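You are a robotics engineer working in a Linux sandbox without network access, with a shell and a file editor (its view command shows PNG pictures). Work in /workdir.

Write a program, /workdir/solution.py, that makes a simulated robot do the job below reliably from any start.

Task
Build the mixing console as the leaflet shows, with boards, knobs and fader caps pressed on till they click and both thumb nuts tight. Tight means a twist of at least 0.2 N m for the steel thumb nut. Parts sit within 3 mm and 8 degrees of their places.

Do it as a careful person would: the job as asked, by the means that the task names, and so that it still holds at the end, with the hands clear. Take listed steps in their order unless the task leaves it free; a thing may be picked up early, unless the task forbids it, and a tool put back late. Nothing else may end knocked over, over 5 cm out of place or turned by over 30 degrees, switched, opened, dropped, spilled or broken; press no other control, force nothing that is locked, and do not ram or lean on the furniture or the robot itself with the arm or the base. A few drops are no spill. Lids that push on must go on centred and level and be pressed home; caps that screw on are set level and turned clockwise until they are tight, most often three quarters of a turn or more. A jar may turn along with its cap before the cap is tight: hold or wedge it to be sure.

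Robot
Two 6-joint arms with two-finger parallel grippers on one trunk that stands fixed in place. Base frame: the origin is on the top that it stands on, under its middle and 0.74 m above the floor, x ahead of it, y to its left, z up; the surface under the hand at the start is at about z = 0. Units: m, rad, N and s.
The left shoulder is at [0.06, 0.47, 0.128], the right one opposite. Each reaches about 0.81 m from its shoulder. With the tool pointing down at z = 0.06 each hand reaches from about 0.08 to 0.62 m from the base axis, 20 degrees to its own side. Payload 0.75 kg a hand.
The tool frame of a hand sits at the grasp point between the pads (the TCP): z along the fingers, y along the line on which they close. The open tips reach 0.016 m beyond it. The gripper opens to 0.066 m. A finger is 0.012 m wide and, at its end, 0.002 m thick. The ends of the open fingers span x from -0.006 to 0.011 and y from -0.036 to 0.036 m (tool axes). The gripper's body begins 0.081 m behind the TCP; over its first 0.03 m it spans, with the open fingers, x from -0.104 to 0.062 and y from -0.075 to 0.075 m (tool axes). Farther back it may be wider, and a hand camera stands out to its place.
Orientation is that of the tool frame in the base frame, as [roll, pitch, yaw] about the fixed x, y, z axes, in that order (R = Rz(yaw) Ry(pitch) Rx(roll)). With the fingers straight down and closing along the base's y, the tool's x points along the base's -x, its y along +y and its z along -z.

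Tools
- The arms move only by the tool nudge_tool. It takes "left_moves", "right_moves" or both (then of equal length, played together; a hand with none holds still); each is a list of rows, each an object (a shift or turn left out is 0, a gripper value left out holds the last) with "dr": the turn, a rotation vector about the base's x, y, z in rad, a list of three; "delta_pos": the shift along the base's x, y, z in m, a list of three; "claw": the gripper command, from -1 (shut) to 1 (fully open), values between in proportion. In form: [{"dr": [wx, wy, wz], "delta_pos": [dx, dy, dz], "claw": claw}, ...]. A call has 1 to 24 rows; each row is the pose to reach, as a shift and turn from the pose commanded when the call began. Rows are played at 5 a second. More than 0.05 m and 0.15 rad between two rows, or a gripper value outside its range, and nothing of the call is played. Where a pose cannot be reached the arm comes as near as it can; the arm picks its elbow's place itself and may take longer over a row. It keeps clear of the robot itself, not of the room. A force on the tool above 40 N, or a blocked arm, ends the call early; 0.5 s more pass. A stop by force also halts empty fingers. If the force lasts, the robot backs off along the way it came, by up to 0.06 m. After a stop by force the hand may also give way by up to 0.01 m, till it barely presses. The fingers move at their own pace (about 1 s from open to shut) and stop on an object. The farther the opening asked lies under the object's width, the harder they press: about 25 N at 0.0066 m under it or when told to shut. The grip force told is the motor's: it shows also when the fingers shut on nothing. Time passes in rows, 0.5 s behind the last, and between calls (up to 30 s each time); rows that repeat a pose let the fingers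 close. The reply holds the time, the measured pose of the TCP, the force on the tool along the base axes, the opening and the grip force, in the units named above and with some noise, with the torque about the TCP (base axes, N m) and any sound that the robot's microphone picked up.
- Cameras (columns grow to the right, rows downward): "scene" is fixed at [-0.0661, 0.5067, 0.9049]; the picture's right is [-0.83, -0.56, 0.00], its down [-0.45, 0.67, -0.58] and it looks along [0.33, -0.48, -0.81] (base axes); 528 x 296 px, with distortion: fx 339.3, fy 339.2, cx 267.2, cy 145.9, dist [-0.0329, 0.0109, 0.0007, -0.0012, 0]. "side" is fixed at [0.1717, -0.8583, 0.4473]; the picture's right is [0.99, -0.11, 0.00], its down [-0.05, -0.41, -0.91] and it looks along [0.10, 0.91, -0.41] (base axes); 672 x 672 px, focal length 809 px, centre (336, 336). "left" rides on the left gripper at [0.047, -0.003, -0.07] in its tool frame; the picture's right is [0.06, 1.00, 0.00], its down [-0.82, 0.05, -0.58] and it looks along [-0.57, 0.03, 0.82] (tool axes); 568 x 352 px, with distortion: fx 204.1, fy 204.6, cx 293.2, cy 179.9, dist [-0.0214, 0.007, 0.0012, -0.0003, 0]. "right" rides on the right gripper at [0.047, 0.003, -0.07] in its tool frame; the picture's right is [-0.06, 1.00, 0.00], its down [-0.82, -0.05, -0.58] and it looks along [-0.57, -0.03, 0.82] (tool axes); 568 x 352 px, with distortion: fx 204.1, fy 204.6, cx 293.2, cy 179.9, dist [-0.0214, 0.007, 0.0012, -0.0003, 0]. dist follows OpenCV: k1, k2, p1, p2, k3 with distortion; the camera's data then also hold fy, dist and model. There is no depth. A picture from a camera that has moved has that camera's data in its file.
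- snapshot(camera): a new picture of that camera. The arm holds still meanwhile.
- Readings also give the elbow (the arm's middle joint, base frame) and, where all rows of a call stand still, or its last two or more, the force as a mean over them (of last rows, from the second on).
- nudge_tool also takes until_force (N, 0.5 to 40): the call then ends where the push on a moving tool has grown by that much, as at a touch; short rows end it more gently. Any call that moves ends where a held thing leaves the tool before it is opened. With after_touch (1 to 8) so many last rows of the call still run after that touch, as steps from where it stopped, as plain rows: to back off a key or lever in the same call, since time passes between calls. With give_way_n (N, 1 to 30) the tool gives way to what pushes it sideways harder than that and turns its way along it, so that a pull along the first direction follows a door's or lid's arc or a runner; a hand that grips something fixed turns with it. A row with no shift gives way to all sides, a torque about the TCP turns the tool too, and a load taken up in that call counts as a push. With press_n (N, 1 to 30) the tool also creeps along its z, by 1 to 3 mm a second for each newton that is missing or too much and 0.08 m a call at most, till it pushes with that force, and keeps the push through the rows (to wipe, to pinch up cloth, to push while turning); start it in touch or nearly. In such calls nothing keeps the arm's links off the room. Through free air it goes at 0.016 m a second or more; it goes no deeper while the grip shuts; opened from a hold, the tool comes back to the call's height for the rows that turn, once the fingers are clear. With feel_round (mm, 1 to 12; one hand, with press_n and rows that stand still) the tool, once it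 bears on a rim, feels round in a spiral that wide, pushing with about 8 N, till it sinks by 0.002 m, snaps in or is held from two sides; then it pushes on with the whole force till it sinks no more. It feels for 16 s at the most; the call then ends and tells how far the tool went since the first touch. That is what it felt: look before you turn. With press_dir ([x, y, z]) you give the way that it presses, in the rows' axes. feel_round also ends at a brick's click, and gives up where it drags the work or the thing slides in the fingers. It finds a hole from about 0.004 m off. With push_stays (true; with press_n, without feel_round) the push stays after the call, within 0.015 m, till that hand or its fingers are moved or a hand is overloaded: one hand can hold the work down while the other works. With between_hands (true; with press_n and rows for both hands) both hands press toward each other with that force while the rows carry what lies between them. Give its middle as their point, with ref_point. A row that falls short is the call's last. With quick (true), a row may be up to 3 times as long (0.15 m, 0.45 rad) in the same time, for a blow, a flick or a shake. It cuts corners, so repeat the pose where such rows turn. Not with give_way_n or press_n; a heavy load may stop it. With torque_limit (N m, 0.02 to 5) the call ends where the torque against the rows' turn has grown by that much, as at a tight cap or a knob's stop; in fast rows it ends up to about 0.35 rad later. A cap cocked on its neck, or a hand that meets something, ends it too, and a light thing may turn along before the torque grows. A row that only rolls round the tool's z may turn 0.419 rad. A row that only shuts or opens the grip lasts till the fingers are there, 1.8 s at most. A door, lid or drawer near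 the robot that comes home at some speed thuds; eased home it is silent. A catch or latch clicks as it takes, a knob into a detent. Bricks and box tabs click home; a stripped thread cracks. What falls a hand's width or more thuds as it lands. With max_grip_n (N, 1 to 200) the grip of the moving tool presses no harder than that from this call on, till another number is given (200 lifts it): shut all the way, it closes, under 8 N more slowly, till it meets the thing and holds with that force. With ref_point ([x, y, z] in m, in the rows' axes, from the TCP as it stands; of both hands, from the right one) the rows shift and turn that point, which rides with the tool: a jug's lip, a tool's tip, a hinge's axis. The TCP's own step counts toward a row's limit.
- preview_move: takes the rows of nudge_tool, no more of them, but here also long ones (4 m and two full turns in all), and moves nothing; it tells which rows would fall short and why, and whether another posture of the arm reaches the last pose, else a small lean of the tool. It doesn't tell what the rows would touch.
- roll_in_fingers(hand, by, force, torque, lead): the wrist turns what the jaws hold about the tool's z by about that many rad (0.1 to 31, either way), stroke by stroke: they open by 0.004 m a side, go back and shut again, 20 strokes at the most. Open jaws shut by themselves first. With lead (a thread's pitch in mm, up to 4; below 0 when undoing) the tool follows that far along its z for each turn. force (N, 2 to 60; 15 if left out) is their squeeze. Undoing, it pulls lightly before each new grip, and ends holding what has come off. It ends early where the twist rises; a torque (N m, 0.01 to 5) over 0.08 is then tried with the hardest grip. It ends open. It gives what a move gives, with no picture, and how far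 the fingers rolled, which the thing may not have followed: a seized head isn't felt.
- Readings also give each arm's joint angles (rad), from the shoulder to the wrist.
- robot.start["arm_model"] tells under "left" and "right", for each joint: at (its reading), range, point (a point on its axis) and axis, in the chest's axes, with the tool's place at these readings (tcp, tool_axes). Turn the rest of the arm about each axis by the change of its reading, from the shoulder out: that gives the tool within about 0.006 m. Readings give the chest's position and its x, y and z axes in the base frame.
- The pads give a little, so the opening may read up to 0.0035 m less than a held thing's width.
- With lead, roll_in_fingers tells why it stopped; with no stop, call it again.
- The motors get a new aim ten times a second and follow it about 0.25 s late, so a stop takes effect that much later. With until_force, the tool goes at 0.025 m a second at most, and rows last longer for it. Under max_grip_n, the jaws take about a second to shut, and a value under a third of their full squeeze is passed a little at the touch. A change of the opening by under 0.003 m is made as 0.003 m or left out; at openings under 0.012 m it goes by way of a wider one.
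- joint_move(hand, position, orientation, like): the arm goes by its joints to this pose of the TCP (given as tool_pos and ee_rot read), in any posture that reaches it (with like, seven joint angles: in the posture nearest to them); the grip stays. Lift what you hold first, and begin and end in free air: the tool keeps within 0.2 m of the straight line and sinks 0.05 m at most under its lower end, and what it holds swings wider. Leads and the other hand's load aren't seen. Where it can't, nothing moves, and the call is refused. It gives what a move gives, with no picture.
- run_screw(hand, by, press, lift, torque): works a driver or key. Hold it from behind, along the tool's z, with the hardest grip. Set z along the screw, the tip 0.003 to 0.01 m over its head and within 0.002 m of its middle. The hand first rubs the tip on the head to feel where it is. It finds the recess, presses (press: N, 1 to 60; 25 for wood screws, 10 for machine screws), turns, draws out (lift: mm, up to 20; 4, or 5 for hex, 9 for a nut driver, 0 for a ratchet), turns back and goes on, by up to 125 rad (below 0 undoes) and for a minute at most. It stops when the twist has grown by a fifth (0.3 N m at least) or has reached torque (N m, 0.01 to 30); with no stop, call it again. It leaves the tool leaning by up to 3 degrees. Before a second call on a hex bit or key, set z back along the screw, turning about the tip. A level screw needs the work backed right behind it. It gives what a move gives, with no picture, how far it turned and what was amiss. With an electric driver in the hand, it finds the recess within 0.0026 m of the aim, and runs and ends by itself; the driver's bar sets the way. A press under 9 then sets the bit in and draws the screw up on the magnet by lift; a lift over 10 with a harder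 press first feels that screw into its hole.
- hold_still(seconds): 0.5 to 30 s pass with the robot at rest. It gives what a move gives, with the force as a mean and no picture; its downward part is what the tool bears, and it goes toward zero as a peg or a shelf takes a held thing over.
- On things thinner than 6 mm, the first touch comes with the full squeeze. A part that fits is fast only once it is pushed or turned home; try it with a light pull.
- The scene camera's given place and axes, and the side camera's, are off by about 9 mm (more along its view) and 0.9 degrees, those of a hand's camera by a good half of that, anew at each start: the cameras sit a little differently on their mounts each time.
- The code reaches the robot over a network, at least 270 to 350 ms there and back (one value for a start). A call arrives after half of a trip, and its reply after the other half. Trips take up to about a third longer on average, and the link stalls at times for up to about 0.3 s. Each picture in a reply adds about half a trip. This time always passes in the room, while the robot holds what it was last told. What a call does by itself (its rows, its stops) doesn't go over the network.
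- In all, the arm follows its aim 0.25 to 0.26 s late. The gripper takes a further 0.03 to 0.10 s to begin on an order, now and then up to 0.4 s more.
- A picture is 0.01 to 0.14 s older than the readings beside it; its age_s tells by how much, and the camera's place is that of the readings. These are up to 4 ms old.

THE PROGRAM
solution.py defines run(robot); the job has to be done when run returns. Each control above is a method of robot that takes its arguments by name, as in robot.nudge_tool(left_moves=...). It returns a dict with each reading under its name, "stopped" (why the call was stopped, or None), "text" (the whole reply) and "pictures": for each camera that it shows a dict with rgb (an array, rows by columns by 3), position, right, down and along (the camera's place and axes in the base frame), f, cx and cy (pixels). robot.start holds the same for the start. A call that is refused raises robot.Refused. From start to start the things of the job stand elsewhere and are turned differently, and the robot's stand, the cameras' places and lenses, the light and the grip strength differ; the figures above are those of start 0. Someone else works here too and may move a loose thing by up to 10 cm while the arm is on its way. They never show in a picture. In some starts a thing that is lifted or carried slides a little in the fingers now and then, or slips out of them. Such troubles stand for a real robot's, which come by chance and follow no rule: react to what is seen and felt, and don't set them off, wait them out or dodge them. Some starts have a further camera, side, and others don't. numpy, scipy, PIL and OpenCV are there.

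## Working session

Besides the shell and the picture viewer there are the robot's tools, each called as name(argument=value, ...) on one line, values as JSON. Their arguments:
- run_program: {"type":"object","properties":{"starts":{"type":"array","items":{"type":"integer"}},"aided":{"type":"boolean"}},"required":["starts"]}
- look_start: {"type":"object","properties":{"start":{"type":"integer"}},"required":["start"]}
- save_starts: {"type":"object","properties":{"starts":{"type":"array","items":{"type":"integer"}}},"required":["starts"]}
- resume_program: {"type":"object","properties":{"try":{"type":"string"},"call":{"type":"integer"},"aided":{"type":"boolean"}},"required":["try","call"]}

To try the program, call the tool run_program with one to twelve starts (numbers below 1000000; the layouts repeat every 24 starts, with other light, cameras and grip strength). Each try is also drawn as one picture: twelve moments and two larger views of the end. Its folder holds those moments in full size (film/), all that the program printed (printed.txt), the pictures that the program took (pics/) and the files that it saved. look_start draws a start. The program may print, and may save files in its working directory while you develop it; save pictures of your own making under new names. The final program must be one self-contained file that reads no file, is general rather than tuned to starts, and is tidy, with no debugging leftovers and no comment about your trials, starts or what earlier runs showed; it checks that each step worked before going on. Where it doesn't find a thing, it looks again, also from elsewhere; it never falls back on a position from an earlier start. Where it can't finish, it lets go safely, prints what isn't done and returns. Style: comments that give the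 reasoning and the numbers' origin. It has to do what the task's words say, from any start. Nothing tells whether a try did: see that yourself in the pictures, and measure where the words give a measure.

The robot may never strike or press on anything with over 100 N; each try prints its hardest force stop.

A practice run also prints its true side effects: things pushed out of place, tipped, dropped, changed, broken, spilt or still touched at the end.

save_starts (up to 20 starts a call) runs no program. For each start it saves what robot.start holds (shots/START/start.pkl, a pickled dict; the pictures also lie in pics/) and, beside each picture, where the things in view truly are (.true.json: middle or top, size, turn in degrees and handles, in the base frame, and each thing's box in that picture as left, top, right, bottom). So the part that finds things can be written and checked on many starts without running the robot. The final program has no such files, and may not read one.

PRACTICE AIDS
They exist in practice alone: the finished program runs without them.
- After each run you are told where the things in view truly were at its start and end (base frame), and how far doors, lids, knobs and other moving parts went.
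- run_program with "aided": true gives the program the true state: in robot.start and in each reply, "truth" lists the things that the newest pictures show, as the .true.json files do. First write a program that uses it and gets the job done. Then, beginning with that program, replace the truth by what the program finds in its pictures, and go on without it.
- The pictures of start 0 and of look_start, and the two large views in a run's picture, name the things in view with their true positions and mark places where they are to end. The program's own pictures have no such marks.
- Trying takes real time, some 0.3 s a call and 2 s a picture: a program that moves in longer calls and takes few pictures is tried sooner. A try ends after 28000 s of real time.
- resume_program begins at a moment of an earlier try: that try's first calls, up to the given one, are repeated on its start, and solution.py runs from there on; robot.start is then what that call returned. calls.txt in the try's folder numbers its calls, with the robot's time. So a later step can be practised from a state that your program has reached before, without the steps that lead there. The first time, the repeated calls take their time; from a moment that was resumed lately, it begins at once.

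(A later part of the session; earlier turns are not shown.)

```bash
cd /workdir; cat src/d_view.py src/e_fingers.py src/f_arm.py src/g_belief.py
```

```text
# ---------------------------------------------------------------------------
# Fitting a shape's edges to a picture.
# ---------------------------------------------------------------------------

# Brightness and two colour differences. Colour counts more, since shadows
# change little but the brightness.
OPPONENT = np.array([[0.33, 0.34, 0.33], [0.8, -0.8, 0.0], [0.45, 0.45, -0.9]], np.float32)


class View:
    """One picture with its lens. Points are given in the camera's frame."""

    def __init__(self, picture):
        self.rgb = np.asarray(picture["rgb"], np.uint8)
        self.size = np.array(self.rgb.shape[1::-1])
        self.focal = np.array([picture["f"], picture.get("fy", picture["f"])])
        self.centre = np.array([picture["cx"], picture["cy"]]) - 0.5  # counted from a pixel's middle
        self.dist = np.array(picture.get("dist", np.zeros(5)), float)
        self.smooth = cv2.GaussianBlur(self.rgb.astype(np.float32), (0, 0), 0.7)
        self.open = np.ones(self.rgb.shape[:2], np.uint8)  # 0 where the fingers are

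    def project(self, points):
        depth = np.maximum(points[..., 2], 1e-3)
        x, y = np.clip(points[..., 0] / depth, -3, 3), np.clip(points[..., 1] / depth, -3, 3)
        k1, k2, p1, p2, k3 = self.dist
        r2 = x * x + y * y
        gain = 1 + r2 * (k1 + r2 * (k2 + r2 * k3))
        bent = np.stack([x * gain + 2 * p1 * x * y + p2 * (r2 + 2 * x * x),
                         y * gain + 2 * p2 * x * y + p1 * (r2 + 2 * y * y)], axis=-1)
        return bent * self.focal + self.centre

    def rays(self, pixels):
        flat = (np.asarray(pixels, float).reshape(-1, 1, 2) - self.centre) / self.focal
        flat = cv2.undistortPoints(flat, np.eye(3), self.dist).reshape(-1, 2)
        return np.c_[flat, np.ones(len(flat))]

    def shows(self, pixels):
        inside = ((pixels > 2) & (pixels < self.size - 3)).all(axis=-1)
        index = np.clip(np.rint(pixels), 0, self.size - 1).astype(int)
        return inside & (self.open[index[..., 1], index[..., 0]] > 0)

    def colours(self, pixels):
        """Colours at a two-dimensional array of pixel positions."""
        return cv2.remap(self.smooth, pixels.astype(np.float32), None, cv2.INTER_LINEAR,
                         borderMode=cv2.BORDER_REPLICATE)


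def cast_all(bodies, rays, background):
    """Casts rays from the camera at (shape, pose in the camera's frame) pairs."""
    depth, colour = np.full(len(rays), np.inf), np.tile(np.asarray(background, float), (len(rays), 1))
    for shape, frame in bodies:
        near, tint = shape.cast(inverse(frame)[:3, 3], rays @ frame[:3, :3])
        closer = near < depth
        depth[closer], colour[closer] = near[closer], tint[closer]
    return depth, colour


class Trace:
    """Edge points of a body that a view should show, and the colours on their two sides."""

    def __init__(self, points, along, before, after, solid, shiny=False):
        self.points, self.along, self.shiny = points, along, shiny
        self.weights = np.bincount(solid)[solid] ** -0.5  # so that small details count beside long edges
        self.step, self.brightness = (after - before) @ OPPONENT.T, (after + before).mean(axis=1) / 2
        self.contrast = np.full(len(points), 50.0) if shiny else norm(self.step)

    def __len__(self):
        return len(self.points)

    def locate(self, view, frame):
        """The points' pixels, and unit vectors across the edges."""
        pixels = view.project(apply(frame, self.points))
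        step = view.project(apply(frame, self.points + 0.1 * MM * self.along)) - pixels
        return pixels, np.c_[-step[:, 1], step[:, 0]] / np.maximum(norm(step), 1e-9)[:, None]

    def slopes(self, view, frame, pixels, across):
        """How far each edge moves across itself (pixels) with a change of the body's pose."""
        moved = view.project(apply(frame, self.points[None] + 1e-5 * np.eye(3)[:, None]))
        shift = ((moved - pixels) * across).sum(axis=2).T / 1e-5
        return np.c_[np.cross(self.points, shift), shift]


def trace(view, shape, frame, others, background, gap=3.0):
    """Picks the visible edges with some contrast, a point about every gap pixels."""
    points, along, solid, number = shape.edges(inverse(frame)[:3, 3])
    seen = apply(frame, points)
    pixels = view.project(seen)
    step = view.project(apply(frame, points + MM * along)) - pixels
    stride = np.maximum(1, np.rint(gap / np.maximum(norm(step), 0.01))).astype(int)
    keep = np.flatnonzero((number % stride == stride // 2) & (seen[:, 2] > 0.02) & view.shows(pixels))
    bodies = [(shape, frame)] + list(others)
    if len(keep):
        depth, _ = cast_all(bodies, seen[keep], background)
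        keep = keep[(1 - depth) * norm(seen[keep]) < 0.4 * MM]
    if not len(keep):
        return Trace(*np.zeros((4, 0, 3)), keep)
    across = np.c_[-step[keep, 1], step[keep, 0]] / np.maximum(norm(step[keep]), 1e-9)[:, None]
    # A face narrower than the blur has no edge of its own, so each side has to
    # keep its colour for two pixels.
    beside = pixels[keep] + np.array([-2.0, -0.6, 0.6, 2.0])[:, None, None] * across
    colour = cast_all(bodies, view.rays(beside), background)[1].reshape(4, -1, 3)
    if shape.gloss is not None:
        glare = np.clip((view.colours(beside[[0, 0, 3, 3]]).min(axis=2) - 100) / 130, 0, 0.9)
        colour += (glare * (colour == shape.gloss).all(axis=2))[..., None] * (245 - colour)
    change = norm(np.diff(colour, axis=0) @ OPPONENT.T)
    clear = (change[1] > (1 if shape.shiny else 36)) & (np.maximum(change[0], change[2]) < 0.6 * change[1])
    keep = keep[clear]
    return Trace(points[keep], along[keep], colour[1][clear], colour[2][clear], solid[keep], shape.shiny)


def edge_candidates(view, edges, pixels, across, reach):
    """Searches across each edge for steps of the expected colours.

    Returns up to three offsets (pixels) for each point, and their worth from 0 to 1.
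    """
    offsets = np.arange(-reach - 2, reach + 2.25, 0.5)
    line = pixels[:, None] + offsets[None, :, None] * across[:, None]
    profile = view.colours(line) @ OPPONENT.T
    slope, contrast = profile[:, 4:] - profile[:, :-4], edges.contrast[:, None]
    match = norm(slope) if edges.shiny else (slope * edges.step[:, None]).sum(axis=2) / contrast
    low, mid, high = match[:, :-2], match[:, 1:-1], match[:, 2:]
    # In a shadow both sides are darker, and so the step is smaller.
    light = (profile[:, 3:-3, 0] + 10) / (edges.brightness[:, None] + 10)
    strength = np.clip(mid / (0.4 * contrast * np.clip(light, 0.5, 1.2)), 0, 1)
    likeness = np.clip(mid / (norm(slope[:, 1:-1]) + 1e-6), 0, 1)
    worth = (strength * likeness) ** 2 * ((mid > low) & (mid >= high) & (mid > 4))
    worth = worth * view.shows(line[:, 3:-3])
    best = np.argsort(-worth, axis=1)[:, :3]
    low, mid, high, worth = (np.take_along_axis(a, best, axis=1) for a in (low, mid, high, worth))
    fraction = np.clip(0.5 * (high - low) / np.maximum(2 * mid - low - high, 1e-6), -0.5, 0.5)
    return offsets[3:-3][best] + 0.5 * fraction, worth


EDGE_NOISE = 1.0  # pixels; more than one point's scatter, as neighbours err together


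class Fit:
    """A body's pose in the camera's frame, and how well the picture bears it out."""

    def __init__(self, frame, information=None, pull=None, share=0.0, count=0):
        self.frame = frame
        self.information, self.pull = information, pull  # the edges' normal equations there
        self.share, self.count = share, count  # share of the count of edge points that match
        self.inexact = spread(0.08, 0.12)  # what all edges may have wrong together

    def evidence(self, prior, covariance):
        """How well a prior explains the edges, as the logarithm of a likelihood."""
        covariance = covariance + self.inexact
        pull = self.pull - self.information @ twist_of(inverse(self.frame) @ prior)
        narrowing = np.eye(6) + self.information @ covariance
        return (pull @ covariance @ np.linalg.solve(narrowing, pull) - np.linalg.slogdet(narrowing)[1]) / 2

    def gain(self, prior, covariance, leeway):
        """How much better the edges are explained if the body has slid."""
        return self.evidence(prior, covariance + leeway) - self.evidence(prior, covariance)


def fit_edges(view, make_trace, start, prior, covariance, reaches):
    """Moves a body from start till its edges lie on the picture's.

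    Each point may belong to any step near it or to none; the tolerance shrinks
    as the pose settles. The prior holds what the picture can't tell.
    """
    frame, stiffness = start, np.linalg.inv(covariance)
    for reach in reaches:
        edges = make_trace(frame)
        if len(edges) < 6:
            return Fit(frame)
        pixels, across = edges.locate(view, frame)
        slopes = edges.slopes(view, frame, pixels, across)
        offsets, worth = edge_candidates(view, edges, pixels, across, reach)
        back = stiffness @ twist_of(inverse(frame) @ prior)
        change = np.zeros(6)
        for tolerance in np.geomspace(0.6 * reach, max(0.45, 0.12 * reach), 7):
            miss = offsets - (slopes @ change)[:, None]
            belief = worth * np.exp(-0.5 * (miss / tolerance) ** 2)
            belief /= belief.sum(axis=1, keepdims=True) + 0.15
            noise = max(EDGE_NOISE, tolerance) ** 2
            information = (slopes.T * belief.sum(axis=1)) @ slopes / noise
            pull = slopes.T @ (belief * offsets).sum(axis=1) / noise
            change = np.linalg.solve(information + stiffness, pull + back)
        frame = frame @ twist(change)
    matched = ((np.abs(miss) < 1.0) & (worth > 0.12)).any(axis=1)
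    share = np.average(matched, weights=edges.weights)
    result = Fit(frame, information, pull - information @ change, share, len(edges))  #DEV
    result.dev = dict(edges=edges, matched=matched); return result  #DEV
    return Fit(frame, information, pull - information @ change, share, len(edges))


def best_guess(view, edges, frame, changes, width):
    """Of many changes of a pose, the one with the right colours width pixels beside its edges."""
    pick = np.unique(np.linspace(0, len(edges) - 1, 70).astype(int))
    turns = frame[:3, :3] @ turn(changes[:, :3])
    seen = edges.points[pick] @ turns.transpose(0, 2, 1) + apply(frame, changes[:, 3:])[:, None]
    pixels = view.project(seen.astype(np.float32))
    across = edges.locate(view, frame)[1][pick] * width
    step = (view.colours(pixels + across) - view.colours(pixels - across)) @ OPPONENT.T
    contrast = edges.contrast[pick]
    match = norm(step) if edges.shiny else np.maximum((step * edges.step[pick]).sum(axis=2) / contrast, 0)
    score = np.minimum(match / (0.35 * contrast), 1) * (match / (norm(step) + 1e-6)) ** 2
    return frame @ twist(changes[np.argmax((score * view.shows(pixels)).sum(axis=1))])


GUESSES = np.vstack([np.zeros(6), np.random.default_rng(0).normal(size=(899, 6))])


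def search(view, make_trace, frame, covariance):
    """Tries poses all over what the covariance allows, then closer round the best one."""
    scales, axes = np.linalg.eigh(covariance)
    root = axes * np.sqrt(np.maximum(scales, 0))
    for _ in range(4):
        edges = make_trace(frame)
        if len(edges) < 6:
            break
        doubt = np.percentile(norm(edges.slopes(view, frame, *edges.locate(view, frame)) @ root), 75)
        if doubt < 1.8:
            break
        guesses = GUESSES[:int(np.clip(15 * doubt ** 2, 100, len(GUESSES)))]
        frame = best_guess(view, edges, frame, 1.3 * guesses @ root.T, np.clip(0.45 * doubt, 1.5, 7))
        root = root * 0.4
    return frame


# ---------------------------------------------------------------------------
# The fingers as their own camera sees them. They tell how the camera sits on
# its mount, and they hide part of each picture.
# ---------------------------------------------------------------------------

# Straight outline edges of the finger on the tool's +y side (mm, tool axes, y
# from its pad), triangulated from pictures at several openings: along the
# back, across the tip, and along the far side of the pad.
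FINGER_EDGES = np.array([[[18.96, 25.15, -35.97], [8.27, 1.75, 17.23]],
                         [[5.32, -0.08, 17.32], [-3.97, -0.07, 15.68]],
                         [[-2.07, 0.08, 14.89], [-28.24, 7.5, -56.78]]])
# The stretch of each edge that is clear of corners and of the finger's root.
FINGER_STRETCHES = (np.linspace(0.35, 0.95, 24), np.linspace(0.2, 0.8, 8), np.linspace(0.05, 0.9, 30))
# The rounded root of the finger, which stands out towards the camera.
FINGER_ROOT = np.array([[22.8, 5.6, -44.7], [23.2, 25.6, -43.4], [24.3, 26.4, -49.3], [23.0, 45.0, -56.4],
                        [14.6, 45.0, -65.8], [14.6, 28.0, -65.8], [11.1, 7.0, -65.9]])


def on_finger(points, side, opening):
    return (points * MM + [0, opening / 2, 0]) * [1, side, 1]


def finger_trace(view, tool, opening):
    """The fingers' edges in the tool's frame; tool is that frame in the camera's."""
    points, along = [], []
    for side in (1, -1):
        for (start, end), stretch in zip(on_finger(FINGER_EDGES, side, opening), FINGER_STRETCHES):
            points.append(start + np.outer(stretch, end - start))
            along.append(np.tile(side * (end - start) / norm(end - start), (len(stretch), 1)))
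    points, along = np.concatenate(points), np.concatenate(along)
    keep = view.shows(view.project(apply(tool, points)))
    dark, behind = np.full((keep.sum(), 3), 35.0), np.full((keep.sum(), 3), 125.0)
    return Trace(points[keep], along[keep], dark, behind, np.zeros(keep.sum(), int))


def hide_fingers(view, tool, opening):
    for side in (1, -1):
        edges = view.project(apply(tool, on_finger(FINGER_EDGES.reshape(-1, 3), side, opening)))
        root = view.project(apply(tool, on_finger(FINGER_ROOT, side, opening)))
        for corners in (np.vstack([edges, root[-2:]]), root):
            hull = cv2.convexHull(np.rint(corners).astype(np.int32))
            cv2.fillConvexPoly(view.open, hull, 0)
            cv2.polylines(view.open, [hull], True, 0, 5)



# ---------------------------------------------------------------------------
# The arm's geometry, from its arm_model with all joints at zero: it then
# points straight up. Joints: waist, shoulder, elbow, forearm, wrist, roll.
# ---------------------------------------------------------------------------

UPPER_ARM = np.array([0.0595, 0.0, 0.3])
FOREARM, WRIST_TO_TOOL = 0.3, 0.2
JOINT_AXES = np.eye(3)[[2, 1, 1, 2, 1, 2]]
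JOINT_LINKS = np.array([[0, 0, 0], UPPER_ARM, [0, 0, 0], UP * FOREARM, [0, 0, 0], UP * WRIST_TO_TOOL])
JOINT_LOW = np.array([-3.054, -1.815, 0.035, -3.054, -1.833, -3.054])
JOINT_HIGH = np.array([3.054, 1.222, 3.107, 3.054, 2.199, 3.054])
LEAST_BEND = 0.45  # of the elbow, which is straight at 0.2


def forward(angles):
    """The tool's pose from the shoulder, and how each joint moves it (a column each, in the tool's axes)."""
    frame, screws = np.eye(4), []
    for axis, link, turned in zip(JOINT_AXES, JOINT_LINKS, turn(JOINT_AXES * np.c_[angles])):
        way = frame[:3, :3] @ axis
        screws.append(np.r_[way, np.cross(frame[:3, 3], way)])
        frame = frame @ pose(turned @ link, turned)
    return frame, adjoint(inverse(frame)) @ np.array(screws).T


def backward(tool):
    """Joint angles for a tool pose (elbow up, wrist bent down), or None if it is too far."""
    wrist = apply(tool, -UP * WRIST_TO_TOOL)
    span, upper = norm(wrist), norm(UPPER_ARM)
    if not 0.12 < span < upper + FOREARM:
        return None
    slope = np.arctan2(norm(wrist[:2]), wrist[2])
    first = slope - np.arccos((span ** 2 + upper ** 2 - FOREARM ** 2) / (2 * span * upper))
    second = slope + np.arccos((span ** 2 + FOREARM ** 2 - upper ** 2) / (2 * span * FOREARM))
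    waist, lift = np.arctan2(wrist[1], wrist[0]), first - np.arctan2(UPPER_ARM[0], UPPER_ARM[2])
    rest = (turn(UP * waist) @ turn([0, second, 0])).T @ tool[:3, :3]
    return np.array([waist, lift, second - lift, np.arctan2(rest[1, 2], rest[0, 2]),
                     np.arccos(np.clip(rest[2, 2], -1, 1)), np.arctan2(rest[2, 1], -rest[2, 0])])


# ---------------------------------------------------------------------------
# What is known of all poses: one Kalman filter over a tree of frames. The
# arms' own errors are in it too, so each picture of a part corrects both.
# ---------------------------------------------------------------------------

class Belief:
    def __init__(self):
        self.nodes, self.covariance = [], np.zeros((0, 0))

    def add(self, node):
        self.nodes.append(node)
        self.covariance = np.pad(self.covariance, (0, 6))
        return slice(len(self.covariance) - 6, len(self.covariance))

    def relate(self, node, viewer):
        """A node's pose in another's frame (None: the room's), and its slopes by all unknowns."""
        frame, slopes = node.locate()
        if viewer is not None:
            origin, own = viewer.locate()
            frame = inverse(origin) @ frame
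            slopes = slopes - adjoint(inverse(frame)) @ own
        return frame, slopes

    def expect(self, node, viewer):
        frame, slopes = self.relate(node, viewer)
        return frame, slopes @ self.covariance @ slopes.T

    def learn(self, node, viewer, fit):
        """Takes in a fitted pose. The second round mends what the first got wrong by being linear."""
        total = np.zeros(len(self.covariance))
        for _ in range(2):
            frame, slopes = self.relate(node, viewer)
            cross = self.covariance @ slopes.T
            doubt = slopes @ cross + fit.inexact
            gain = cross @ np.linalg.inv(np.eye(6) + fit.information @ doubt)
            miss = twist_of(inverse(fit.frame) @ frame) - slopes @ total
            change = gain @ (fit.pull - fit.information @ miss) - total
            for other in self.nodes:
                other.correct(change[other.slot])
            total += change
        self.covariance -= gain @ fit.information @ cross.T
        self.covariance = (self.covariance + self.covariance.T) / 2


class Node:
    """A frame with an uncertain pose in its parent's frame (None: the room's)."""

    def __init__(self, belief, frame, covariance, parent=None):
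        self.belief, self.slot = belief, belief.add(self)
        self.reset(frame, covariance, parent)

    def reset(self, frame, covariance, parent=None):
        self.frame, self.parent = frame, parent
        self.belief.covariance[self.slot] = self.belief.covariance[:, self.slot] = 0
        self.loosen(covariance)

    def loosen(self, covariance):
        self.belief.covariance[self.slot, self.slot] += covariance

    def hang_on(self, parent):
        """Changes the parent, but neither the pose in the room nor what is known of it."""
        self.frame, slopes = self.belief.relate(self, parent)
        self.parent, covariance = parent, self.belief.covariance
        covariance[self.slot] = slopes @ covariance
        covariance[:, self.slot] = covariance @ slopes.T

    def correct(self, change):
        self.frame = self.frame @ twist(change)

    def own_slopes(self):
        return np.eye(6)

    def locate(self):
        if self.parent is None:
            origin, slopes = np.eye(4), np.zeros((6, len(self.belief.covariance)))
        else:
            origin, slopes = self.parent.locate()
            slopes = adjoint(inverse(self.frame)) @ slopes
        slopes[:, self.slot] += self.own_slopes()
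        return origin @ self.frame, slopes

    @property
    def pose(self):
        return self.frame if self.parent is None else self.parent.pose @ self.frame


class Joints(Node):
    """From shoulder to tool. Its unknowns are the errors of the six joint readings."""

    def __init__(self, belief, parent):
        # The tool is 2 to 6 degrees off its reading, and most of that is in the wrist.
        super().__init__(belief, np.eye(4), np.diag(np.array([1.1, 0.8, 0.8, 2.5, 1.8, 3.2]) * DEG) ** 2, parent)
        self.errors = np.array([0, 0.5, 0, 0, 0, 0]) * DEG  # the shoulder gives under the arm's weight
        self.turn_to(np.zeros(6))

    def turn_to(self, readings):
        self.readings = readings
        self.frame, self.screws = forward(readings + self.errors)

    def correct(self, change):
        self.errors = self.errors + change
        self.turn_to(self.readings)

    def own_slopes(self):
        return self.screws


class Flex(Node):
    """What the joint errors leave unexplained. It holds only near where it was seen."""

    SIZE = spread([0.25, 0.25, 0.25], 0.55)

    def __init__(self, belief, parent):
        super().__init__(belief, np.eye(4), self.SIZE, parent)

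    def fade(self, way):
        kept = np.exp(-(way + MM) / 0.1)
        self.frame = twist(kept * twist_of(self.frame))
        self.belief.covariance[self.slot] *= kept
        self.belief.covariance[:, self.slot] *= kept
        self.loosen((1 - kept ** 2) * self.SIZE)
```

```bash
cd /workdir; cat src/h_motion.py src/i_spot.py
```

```text
# ---------------------------------------------------------------------------
# Moving an arm. Each joint is a spring between its aim and where it is, with
# friction. So the arm keeps count of its aims, and the rows of a call are the
# steps from the old aims' pose to the new ones'.
# ---------------------------------------------------------------------------

# The hand cameras' nominal mounts, from the robot's description.
MOUNTS = {"left": twist(np.array([-0.4894, -0.4620, 1.4603, 0.0472, -0.0028, -0.0701])),
          "right": twist(np.array([-0.4686, -0.4978, 1.5754, 0.0472, 0.0028, -0.0701]))}
DOWN = np.diag([-1.0, 1.0, -1.0])  # fingers down, camera on the robot's side
FULL_OPENING, TIP = 0.066, 0.0165  # the tips reach this far beyond the TCP
STIFFNESS = np.array([240, 220, 400, 60, 150, 10])  # N m a rad, from motor torque against lag
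LAG_SCATTER = np.array([3, 12, 7, 3, 4, 4]) * 1e-3  # where friction leaves each joint (rad)
MIRROR = {"left": np.array([-1, 1, 1, -1, 1, -1]), "right": np.ones(6)}  # the signs of the joint readings


def sag(angles):
    """How far (rad) the joints hang below their aims under the arm's weight."""
    return np.array([0, 47 * norm(forward(angles)[0][:2, 3]), 5.5, 0, 0, 0]) * 1e-3


def slack(angles):
    """How far an aim has to lead its joint to make it slide. The shoulder's grows with its load."""
    return np.array([2.5, 8 + 25 * norm(forward(angles)[0][:2, 3]), 6.5, 3, 3.7, 3.5]) * 1e-3


def way_between(start, end, count):
    """Joint angles along a way of the tool that curves round the shoulder, or None if it leaves the reach."""
    ends = [forward(angles)[0][:3, 3] for angles in (start, end)]
    way = []
    for (out, bearing, up), angles in zip(np.linspace(*[(np.hypot(x, y), np.arctan2(y, x), z) for x, y, z in ends], count + 1),
                                          np.linspace(start, end, count + 1)):
        # Turning as the joints would keeps the wrist's roll within its range.
        way.append(backward(pose(turn(UP * bearing) @ [out, 0, up], forward(angles)[0][:3, :3])))
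    return None if any(angles is None for angles in way) else np.array(way)


def fits_rows(aims):
    poses = [forward(aim)[0] for aim in aims]
    steps = np.array([step_between(*pair) for pair in zip(poses, poses[1:])])
    return norm(steps[:, :3]).max() < 0.14 and norm(steps[:, 3:]).max() < 0.048


class Setback(Exception):
    """A step didn't work, and has to be begun again."""


class Link:
    """Makes the robot's calls, and hands each reply to both arms."""

    def __init__(self, robot):
        self.robot, self.arms, self.clicks = robot, [], 0

    def call(self, name, **arguments):
        try:
            reply = getattr(self.robot, name)(**arguments)
        except self.robot.Refused as refusal:
            raise Setback(f"{name} was refused: {refusal}")
        self.clicks += any(sound in str(reply.get("heard")) for sound in ("snap", "click"))
        if "time_s" in reply:
            for arm in self.arms:
                arm.take_reply(reply)
        return reply


class Arm:
    def __init__(self, link, belief, hand):
        self.link, self.hand, start = link, hand, link.robot.start
        self.shoulder = np.add(start["arm_model"][hand]["point"][1], start["chest position"])
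        self.base = Node(belief, pose(self.shoulder), spread([0.35, 0.35, 0.05], [4, 4, 2]))
        self.joints = Joints(belief, self.base)
        self.tool = Flex(belief, self.joints)
        self.camera = Node(belief, MOUNTS[hand], spread(0.4, [3, 3, 7]), self.tool)
        self.picture_offsets, self.held = [], None
        link.arms.append(self)
        self.take_reply(start)
        self.forget_aims()

    # Readings

    def take_reply(self, reply):
        self.angles = np.delete(reply[f"{self.hand}_joint angles"], 2) * MIRROR[self.hand]  # the third is no joint
        axes = Rotation.from_euler("xyz", reply[f"{self.hand}_ee_rot"]).as_matrix()
        self.take_reading(pose(reply[f"{self.hand}_tool_pos"] - self.shoulder, axes))
        self.opening = reply[f"{self.hand}_opening"]
        self.twist = -axes[:, 2] @ reply[f"{self.hand}_ft_torque"]  # against a clockwise roll
        self.force = np.array(reply.get(f"{self.hand}_mean force", reply[f"{self.hand}_force"]))  #DEV

    def take_reading(self, reading):
        """Finds the joint angles that agree best with a read pose and with the read angles."""
        before, self.reading = self.joints.frame, reading
        frame, screws = forward(self.angles)
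        weights = np.repeat([1, 4.5], 3)  # all angles scatter by 0.55 mrad, the place by 0.12 mm
        slopes, miss = screws * weights[:, None], twist_of(inverse(frame) @ reading) * weights
        self.joints.turn_to(self.angles + np.linalg.solve(np.eye(6) + slopes.T @ slopes, slopes.T @ miss))
        moved = twist_of(inverse(before) @ self.joints.frame)
        if norm(moved) > 0.003:
            self.tool.fade(norm(moved[3:]) + 0.1 * norm(moved[:3]))

    def take_picture(self, picture):
        """The arm creeps between calls, so its pose is read anew from the camera's place.

        That place differs from the arm's own readings by a small steady offset.
        """
        axes = Rotation.from_matrix(np.array([picture["right"], picture["down"], picture["along"]]).T)
        read = pose(picture["position"] - self.shoulder, axes.as_matrix()) @ inverse(MOUNTS[self.hand])
        self.picture_offsets.append(step_between(read, self.reading))
        self.take_reading(stepped(read, np.median(self.picture_offsets, axis=0)))
        self.tool.fade(0)
        return View(picture)

    def forget_aims(self):
        """At the start, and after a stop, the robot aims at where the arm is."""
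        self.aims, self.trust = self.joints.readings - sag(self.joints.readings), 0
        self.mend_aims()

    def mend_aims(self):
        """In free air the joints rest near their aims, which tells by what steady offset the count is wrong."""
        frame, screws = forward(self.aims)
        by_offset = np.linalg.inv(np.vstack([screws[:3], frame[:3, :3] @ screws[3:]]))
        slopes = by_offset / LAG_SCATTER[:, None]
        lag = (self.joints.readings - sag(self.aims) - self.aims) / LAG_SCATTER
        self.trust = 0.92 * self.trust + slopes.T @ slopes
        self.aims = self.aims + by_offset @ np.linalg.solve(self.trust, slopes.T @ np.clip(lag, -5, 5))

    # Reach

    def angles_for(self, goal):
        """The joint readings at which the tool truly is at goal, or None."""
        angles = backward(inverse(self.base.frame) @ goal @ inverse(self.tool.frame))
        return None if angles is None else angles - self.joints.errors

    def margin(self, goal):
        """How far (rad) the joints stay from their ends and from a straight elbow or wrist."""
        angles = self.angles_for(goal)
        if angles is None:
            return -1.0
        # Near its foot the upper arm leans back. A wall may stand right beside the foot, so
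        # it mustn't lean out sideways beyond the foot's rim.
        inward = -np.sin(angles[0]) * np.sign(self.shoulder[1])
        outward = (0.02 - UPPER_ARM[2] * np.sin(min(angles[1], 0))) * inward + 0.045 * abs(np.cos(angles[0]))
        return min((angles - JOINT_LOW).min(), (JOINT_HIGH - angles).min(), angles[2] - LEAST_BEND, angles[4] - 0.3,
                   7 * (0.113 - outward))

    def within_reach(self, goal, margin=0.0):
        """The goal, or a pose a little nearer or farther if the arm would be too straight or too bent."""
        out = (goal[:3, 3] - self.shoulder) * [1, 1, 0]
        for shift in sorted(np.arange(-40, 41) * 2.5 * MM, key=abs):
            other = pose(goal[:3, 3] + shift * out / norm(out), goal[:3, :3])
            if self.margin(other) > margin:
                return other
        return goal

    def turns_to(self, goal):
        angles = self.angles_for(goal)
        if angles is None:
            raise Setback(f"a pose is out of the {self.hand} arm's reach")
        return angles - self.joints.readings

    # Moves

    def send(self, steps, opening=None, **options):
        """One call, with a row for each step. Tells why it was stopped, if it was."""
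        rows = [{"dr": step[:3].tolist(), "delta_pos": step[3:].tolist()} for step in steps]
        if opening is not None:
            rows[0]["claw"] = float(np.clip(2 * opening / FULL_OPENING - 1, -1, 1))
        reply = self.link.call("nudge_tool", **{f"{self.hand}_moves": rows}, **options)
        trail(self, reply)  #DEV
        stop = reply["stopped"] or next((reply[key] for key in reply if "out of reach" in key), None)
        if stop:
            self.forget_aims()
        return stop

    def play(self, aims, opening=None):
        """Plays a row for each set of aims, less than half a turn in each call."""
        for first in range(0, len(aims), 22):
            start, some = forward(self.aims)[0], aims[first:first + 22]
            self.aims = some[-1]
            stop = self.send([step_between(start, forward(aim)[0]) for aim in some], opening)
            if stop:
                raise Setback(f"the {self.hand} arm stopped: {stop}")

    def roll(self, angle, pace, opening, **options):
        """Sets the fingers, then turns the last joint alone. Tells whether a torque limit ended that."""
        axis = forward(self.aims)[0][:3, 2]
        angles = np.linspace(0, angle, int(abs(angle) / pace) + 2)
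        self.aims = self.aims + np.eye(6)[5] * angle
        stop = self.send([np.r_[axis * part, 0, 0, 0] for part in angles], opening, **options)
        note("  ROLL", angle, self.joints.readings[5], "lag", (self.aims - self.joints.readings)[5] * 1e3, "twist", self.twist, self.force, self.opening * 1e3, self.tool.pose[:3, 3] * 1e3)  #DEV
        if stop and "torque" not in stop:
            raise Setback(f"the {self.hand} arm stopped: {stop}")
        return bool(stop)

    def turn_joints(self, turns, pace, opening=None, free=True):
        """The aims lead each joint by its slack, and end with no lead, so that nothing creeps on."""
        start = self.joints.readings
        whole = step_between(forward(start)[0], forward(start + turns)[0])
        for count in itertools.count(1 + int(max(norm(whole[3:]) / pace, norm(whole[:3]) / 0.13))):
            way = way_between(start, start + turns, count)
            if way is None or count > 100:
                raise Setback(f"a way is out of the {self.hand} arm's reach")
            signs = np.clip(np.diff(way, axis=0) * count / 0.0008, -1, 1)
            rest = way - [sag(angles) for angles in way]
            aims = rest + np.vstack([signs, signs[-1]]) * [slack(angles) for angles in way]
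            aims = [*aims, *[aims[-1]] * (1 if pace < 0.005 else 2), rest[-1]]
            if fits_rows([self.aims] + aims):
                break
        self.play(aims, opening)
        DBG.moves.append((DBG.n, self.hand, start, turns, pace, free, self.aims, self.joints.readings))  #DEV
        if free:
            self.mend_aims()

    def move(self, goal, pace=0.035, opening=None, free=True):
        """Goes straight to goal at pace metres a row."""
        self.turn_joints(self.turns_to(goal), pace, opening, free)

    def miss(self, goal, point):
        """The turn and shift from where a point (in the tool's frame) is to where goal puts it."""
        return step_between(self.tool.pose @ pose(point), goal @ pose(point))

    def creep(self, step, point, free=True):
        """A small, exact move of such a point, at the cost of a slight lean.

        Waist and elbow stay as they are: they stick and jump, and on long levers.
        """
        screws = np.kron(np.eye(2), self.tool.pose[:3, :3]) @ adjoint(inverse(pose(point))) @ self.joints.screws
        turns, used = np.zeros(6), [1, 3, 4, 5]
        turns[used] = np.linalg.solve(screws[2:, used], step[2:])
        self.turn_joints(turns, 0.0025, free=free)

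    def settle(self, goal, point, tolerance, lever=0.02):
        """Brings a point, and all within lever of it, to goal; the height needn't be as exact."""
        for _ in range(5):
            miss = self.miss(goal, point)
            note("   settle", miss * U)  #DEV
            miss[5] *= abs(miss[5]) > 1.2 * MM
            if norm(np.r_[miss[2] * lever, miss[3:]]) < tolerance:
                return
            if norm(miss[3:5]) > 4 * MM or abs(miss[5]) > 0.02:
                self.move(goal, 0.004)
            else:
                self.creep(miss, point)
        if norm(self.miss(goal, point)[3:5]) > 7 * MM:  # half the width of the smallest part
            raise Setback(f"the {self.hand} hand doesn't get where it is sent")

    def bear(self, force, point):
        """Presses a point that is in touch straight down with some newtons."""
        push = self.tool.pose[:3, :3].T @ -UP * force
        give = self.joints.screws.T @ np.r_[np.cross(point, push), push] / STIFFNESS
        aims = self.joints.readings - sag(self.aims) + give
        count = 1 + int(np.abs(aims - self.aims).max() / 0.012)
        # The joints' friction takes about a second to pass the force on.
        self.play([*np.linspace(self.aims, aims, count + 1)[1:], *[aims] * (4 if force else 2)])

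    def set_opening(self, opening):
        self.play([self.aims], opening)


# ---------------------------------------------------------------------------
# Spotting a thing on the mat by its colours, with no idea of where it lies.
# ---------------------------------------------------------------------------

MAT = (115, 140, 122)
GLARE = 40  # added to strong colours, to lie between how they look with and without it


def tint(rgb):
    """A colour's difference from the mat's; logarithmic, so that the light shifts all alike."""
    return np.log((np.float32(rgb) + 15) / (np.float32(MAT) + 15)) @ OPPONENT.T


def tint_picture(view):
    """All tints of a view, less the cast that the mat shows in it."""
    tints, cast = tint(view.smooth), np.zeros(3, np.float32)
    samples = tints[::6, ::6][view.open[::6, ::6] > 0]
    for width in (0.1, 0.07, 0.05, 0.04):
        weights = np.exp(-0.5 * (norm((samples - cast) * [0.2, 1, 1]) / width) ** 2)
        cast = np.float32((weights @ samples + cast) / (weights.sum() + 1))
    return tints - cast


def is_strong(tints):
    return norm(tints[..., 1:]) > 0.3


def likeness(seen, wanted):
    """1 where a tint leaves the mat's in the wanted direction and far enough, down to 0."""
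    # Glare washes a strong colour out, so there the brightness counts little and the hue much.
    strong = is_strong(wanted)
    weights = np.float32(np.where(strong[..., None], [0.25, 1, 1], 1))
    seen, wanted = seen * weights, wanted * weights
    along = (seen * wanted).sum(axis=-1) / norm(wanted)
    aligned = np.clip(along / (norm(seen) + 1e-6), 0, 1) ** 3
    return np.clip(along / (0.4 * norm(wanted)), 0, 1) * np.where(strong, aligned ** 2, aligned)


def bareness(seen):
    """1 for the mat, in light or shade."""
    return np.clip(2 - norm(seen * np.float32([0.3, 1, 1])) / 0.08, 0, 1)


def scattered(points, count):
    """Some of the points, as far from each other as can be."""
    picked, distance = [], norm(points - points.mean(axis=0))
    for _ in range(min(count, len(points))):
        picked.append(points[np.argmax(distance)])
        distance = np.minimum(distance, norm(points - picked[-1]))
    return np.array(picked)


class Pattern:
    """Groups of points that should show a colour each, and a ring that should show the mat."""

    def __init__(self, groups, ring, height, step, period=2 * np.pi):
        # The thing itself hides the mat behind it, so the ring is tried at foot and top.
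        self.points = np.float32(np.vstack([points for points, _ in groups] + [ring, ring + UP * height]))
        self.wanted = np.vstack([np.tile(tint(colour), (len(points), 1)) for points, colour in groups])
        sizes = np.array([len(points) for points, _ in groups] + [len(ring)])
        self.members = np.float32(np.repeat(np.eye(len(sizes)), sizes, axis=0))
        self.weights = np.r_[np.sqrt(sizes[:-1]) / np.sqrt(sizes[:-1]).sum(), 1]
        self.radius, self.step, self.period = norm(ring).max(), step, period
        self.yaws = np.linspace(0, period, int(0.6 * period * self.radius / step) + 1, endpoint=False)
        angles = np.arange(6) * np.pi / 3
        self.core = 0.4 * norm(ring).min() * np.c_[np.cos(angles), np.sin(angles), 0 * angles]
        self.core = np.vstack([self.core, np.zeros(3)]) + UP * groups[0][0][:, 2].mean()

    @staticmethod
    def sample(view, points):
        pixels = np.float32(view.project(points))
        return cv2.remap(view.tints, pixels, None, cv2.INTER_LINEAR), view.shows(pixels)

    def scores(self, view, room, places, yaws):
        """From 0 to 1 for each place and yaw; room is the room's frame in the camera's."""
        turns = np.float32(room[:3, :3] @ turn(np.outer(yaws, UP)))
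        seen, shown = self.sample(view, self.points @ turns.transpose(0, 2, 1) + np.float32(apply(room, places))[:, None])
        count = len(self.wanted)
        ring = bareness(seen[:, count:])
        if is_strong(self.wanted[0]):  # more of its own colour: it is the corner of something larger
            ring = ring - 0.7 * likeness(seen[:, count:], self.wanted[0]) ** 2
        ring = np.maximum(*np.split(ring * shown[:, count:], 2, axis=1))
        match = np.hstack([likeness(seen[:, :count], self.wanted), ring])
        shown = shown[:, :len(self.members)]
        # A hidden point counts as a poor match, but less than one that is seen.
        means = np.where(shown, match, 0.05) @ self.members / (np.where(shown, 1, 0.25) @ self.members)
        return np.exp(np.log(np.maximum(0.97 * means, 0) + 0.03) @ self.weights)

    def spot(self, view, room, middle, reach, count):
        """The best few poses within reach of a point, as (score, pose) pairs."""
        places = grid(middle - reach, middle + reach, self.step).reshape(-1, 3)
        places = places[view.shows(view.project(apply(room, places[:, None] + self.core))).any(axis=1)]
        hopeful = []
        for some in np.array_split(places, len(places) // 20000 + 1) if len(places) else ():
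            seen, shown = self.sample(view, apply(room, some[:, None] + self.core))
            hopeful += list(some[(likeness(seen, self.wanted[0]) * shown).sum(axis=1) > 0.3 * shown.sum(axis=1)])
        if not hopeful:
            return []
        places, found = np.array(hopeful[:30000]), []
        table = np.array([self.scores(view, room, places, [yaw]) for yaw in self.yaws])
        while len(found) < count and table.max() > 0.12:
            row, column = np.unravel_index(table.argmax(), table.shape)
            near = norm(places - places[column]) < self.radius
            alike = np.abs(wrap(self.yaws - self.yaws[row], self.period)) < 2
            # The same thing seen end for end is a rival.
            for rivals in (table * np.outer(alike, near), table * np.outer(~alike, near)):
                row, column = np.unravel_index(rivals.argmax(), table.shape)
                if rivals.max() > 0.12:
                    found.append(self.refine(view, room, places[column], self.yaws[row]))
            table[:, near] = 0
        return found

    def refine(self, view, room, place, yaw):
        for size in (0.6 * self.step, 0.3 * self.step):
            tried = place + size * GUESSES[:80, :3] * [1, 1, 0], yaw + 1.5 * size / self.radius * GUESSES[:80, 3]
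            scores = self.scores(view, room, *tried)
            place, yaw = (values[np.argsort(-scores)[:4]].mean(axis=0) for values in tried)
        return scores.max(), pose(place, yaw=yaw)


def pattern_of(shape, period=2 * np.pi):
    """Takes a pattern from a shape as it looks from above."""
    size = shape.high - shape.low
    step = np.clip(0.2 * size[:2].min(), 3 * MM, 10 * MM)
    ground = grid(shape.low - 0.012, shape.high + 0.012, step / 4)
    rays = ground.reshape(-1, 3) - 10 * UP
    depth, colour = shape.cast(10 * UP, rays)
    points = 10 * UP + np.minimum(depth, 1)[:, None] * rays
    names = np.array([MAT, BLACK, WHITE, *COLOURS.values()])
    name = likeness(tint(colour)[:, None], tint(names[1:])).argmax(axis=1)
    groups = []
    for index in range(len(names) - 1):
        inside = np.uint8((name == index) & np.isfinite(depth)).reshape(ground.shape[:2])
        inside = cv2.erode(inside, np.ones((3, 3), np.uint8)).ravel() > 0
        if inside.sum() >= 12:
            groups.append((inside.sum(), scattered(points[inside], int(1.6 * inside.sum() ** 0.35)),
                           np.median(colour[inside], axis=0) + GLARE * (index > 1)))
    groups.sort(key=lambda group: -group[0])
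    groups = [group[1:] for group in groups if group[0] > 0.02 * groups[0][0]]  # a coarse search misses details
    covered = np.uint8(np.isfinite(depth)).reshape(ground.shape[:2])
    # The ring keeps 5 mm off at least, as bright colours bleed that far.
    away = cv2.distanceTransform(1 - covered, cv2.DIST_L2, 5) - max(3, 5 * MM / (step / 4))
    return Pattern(groups, scattered(ground[(away > 0) & (away < 1.3)], 16), min(size[2], 15 * MM), step, period)


def leaflet_pattern():
    card = apply(LEAFLET_REST, grid([-0.205, 0.005], [0.205, 0.12], 0.05).reshape(-1, 3))
    ring = [[x, -0.012, 0.007] for x in np.linspace(-0.2, 0.2, 9)]
    ring += [[x, y, 0] for x in (-0.222, 0.222) for y in (0.005, 0.02, 0.035)]
    return Pattern([(card, WHITE)], apply(LEAFLET_REST, ring), 0.01, 0.014)
```

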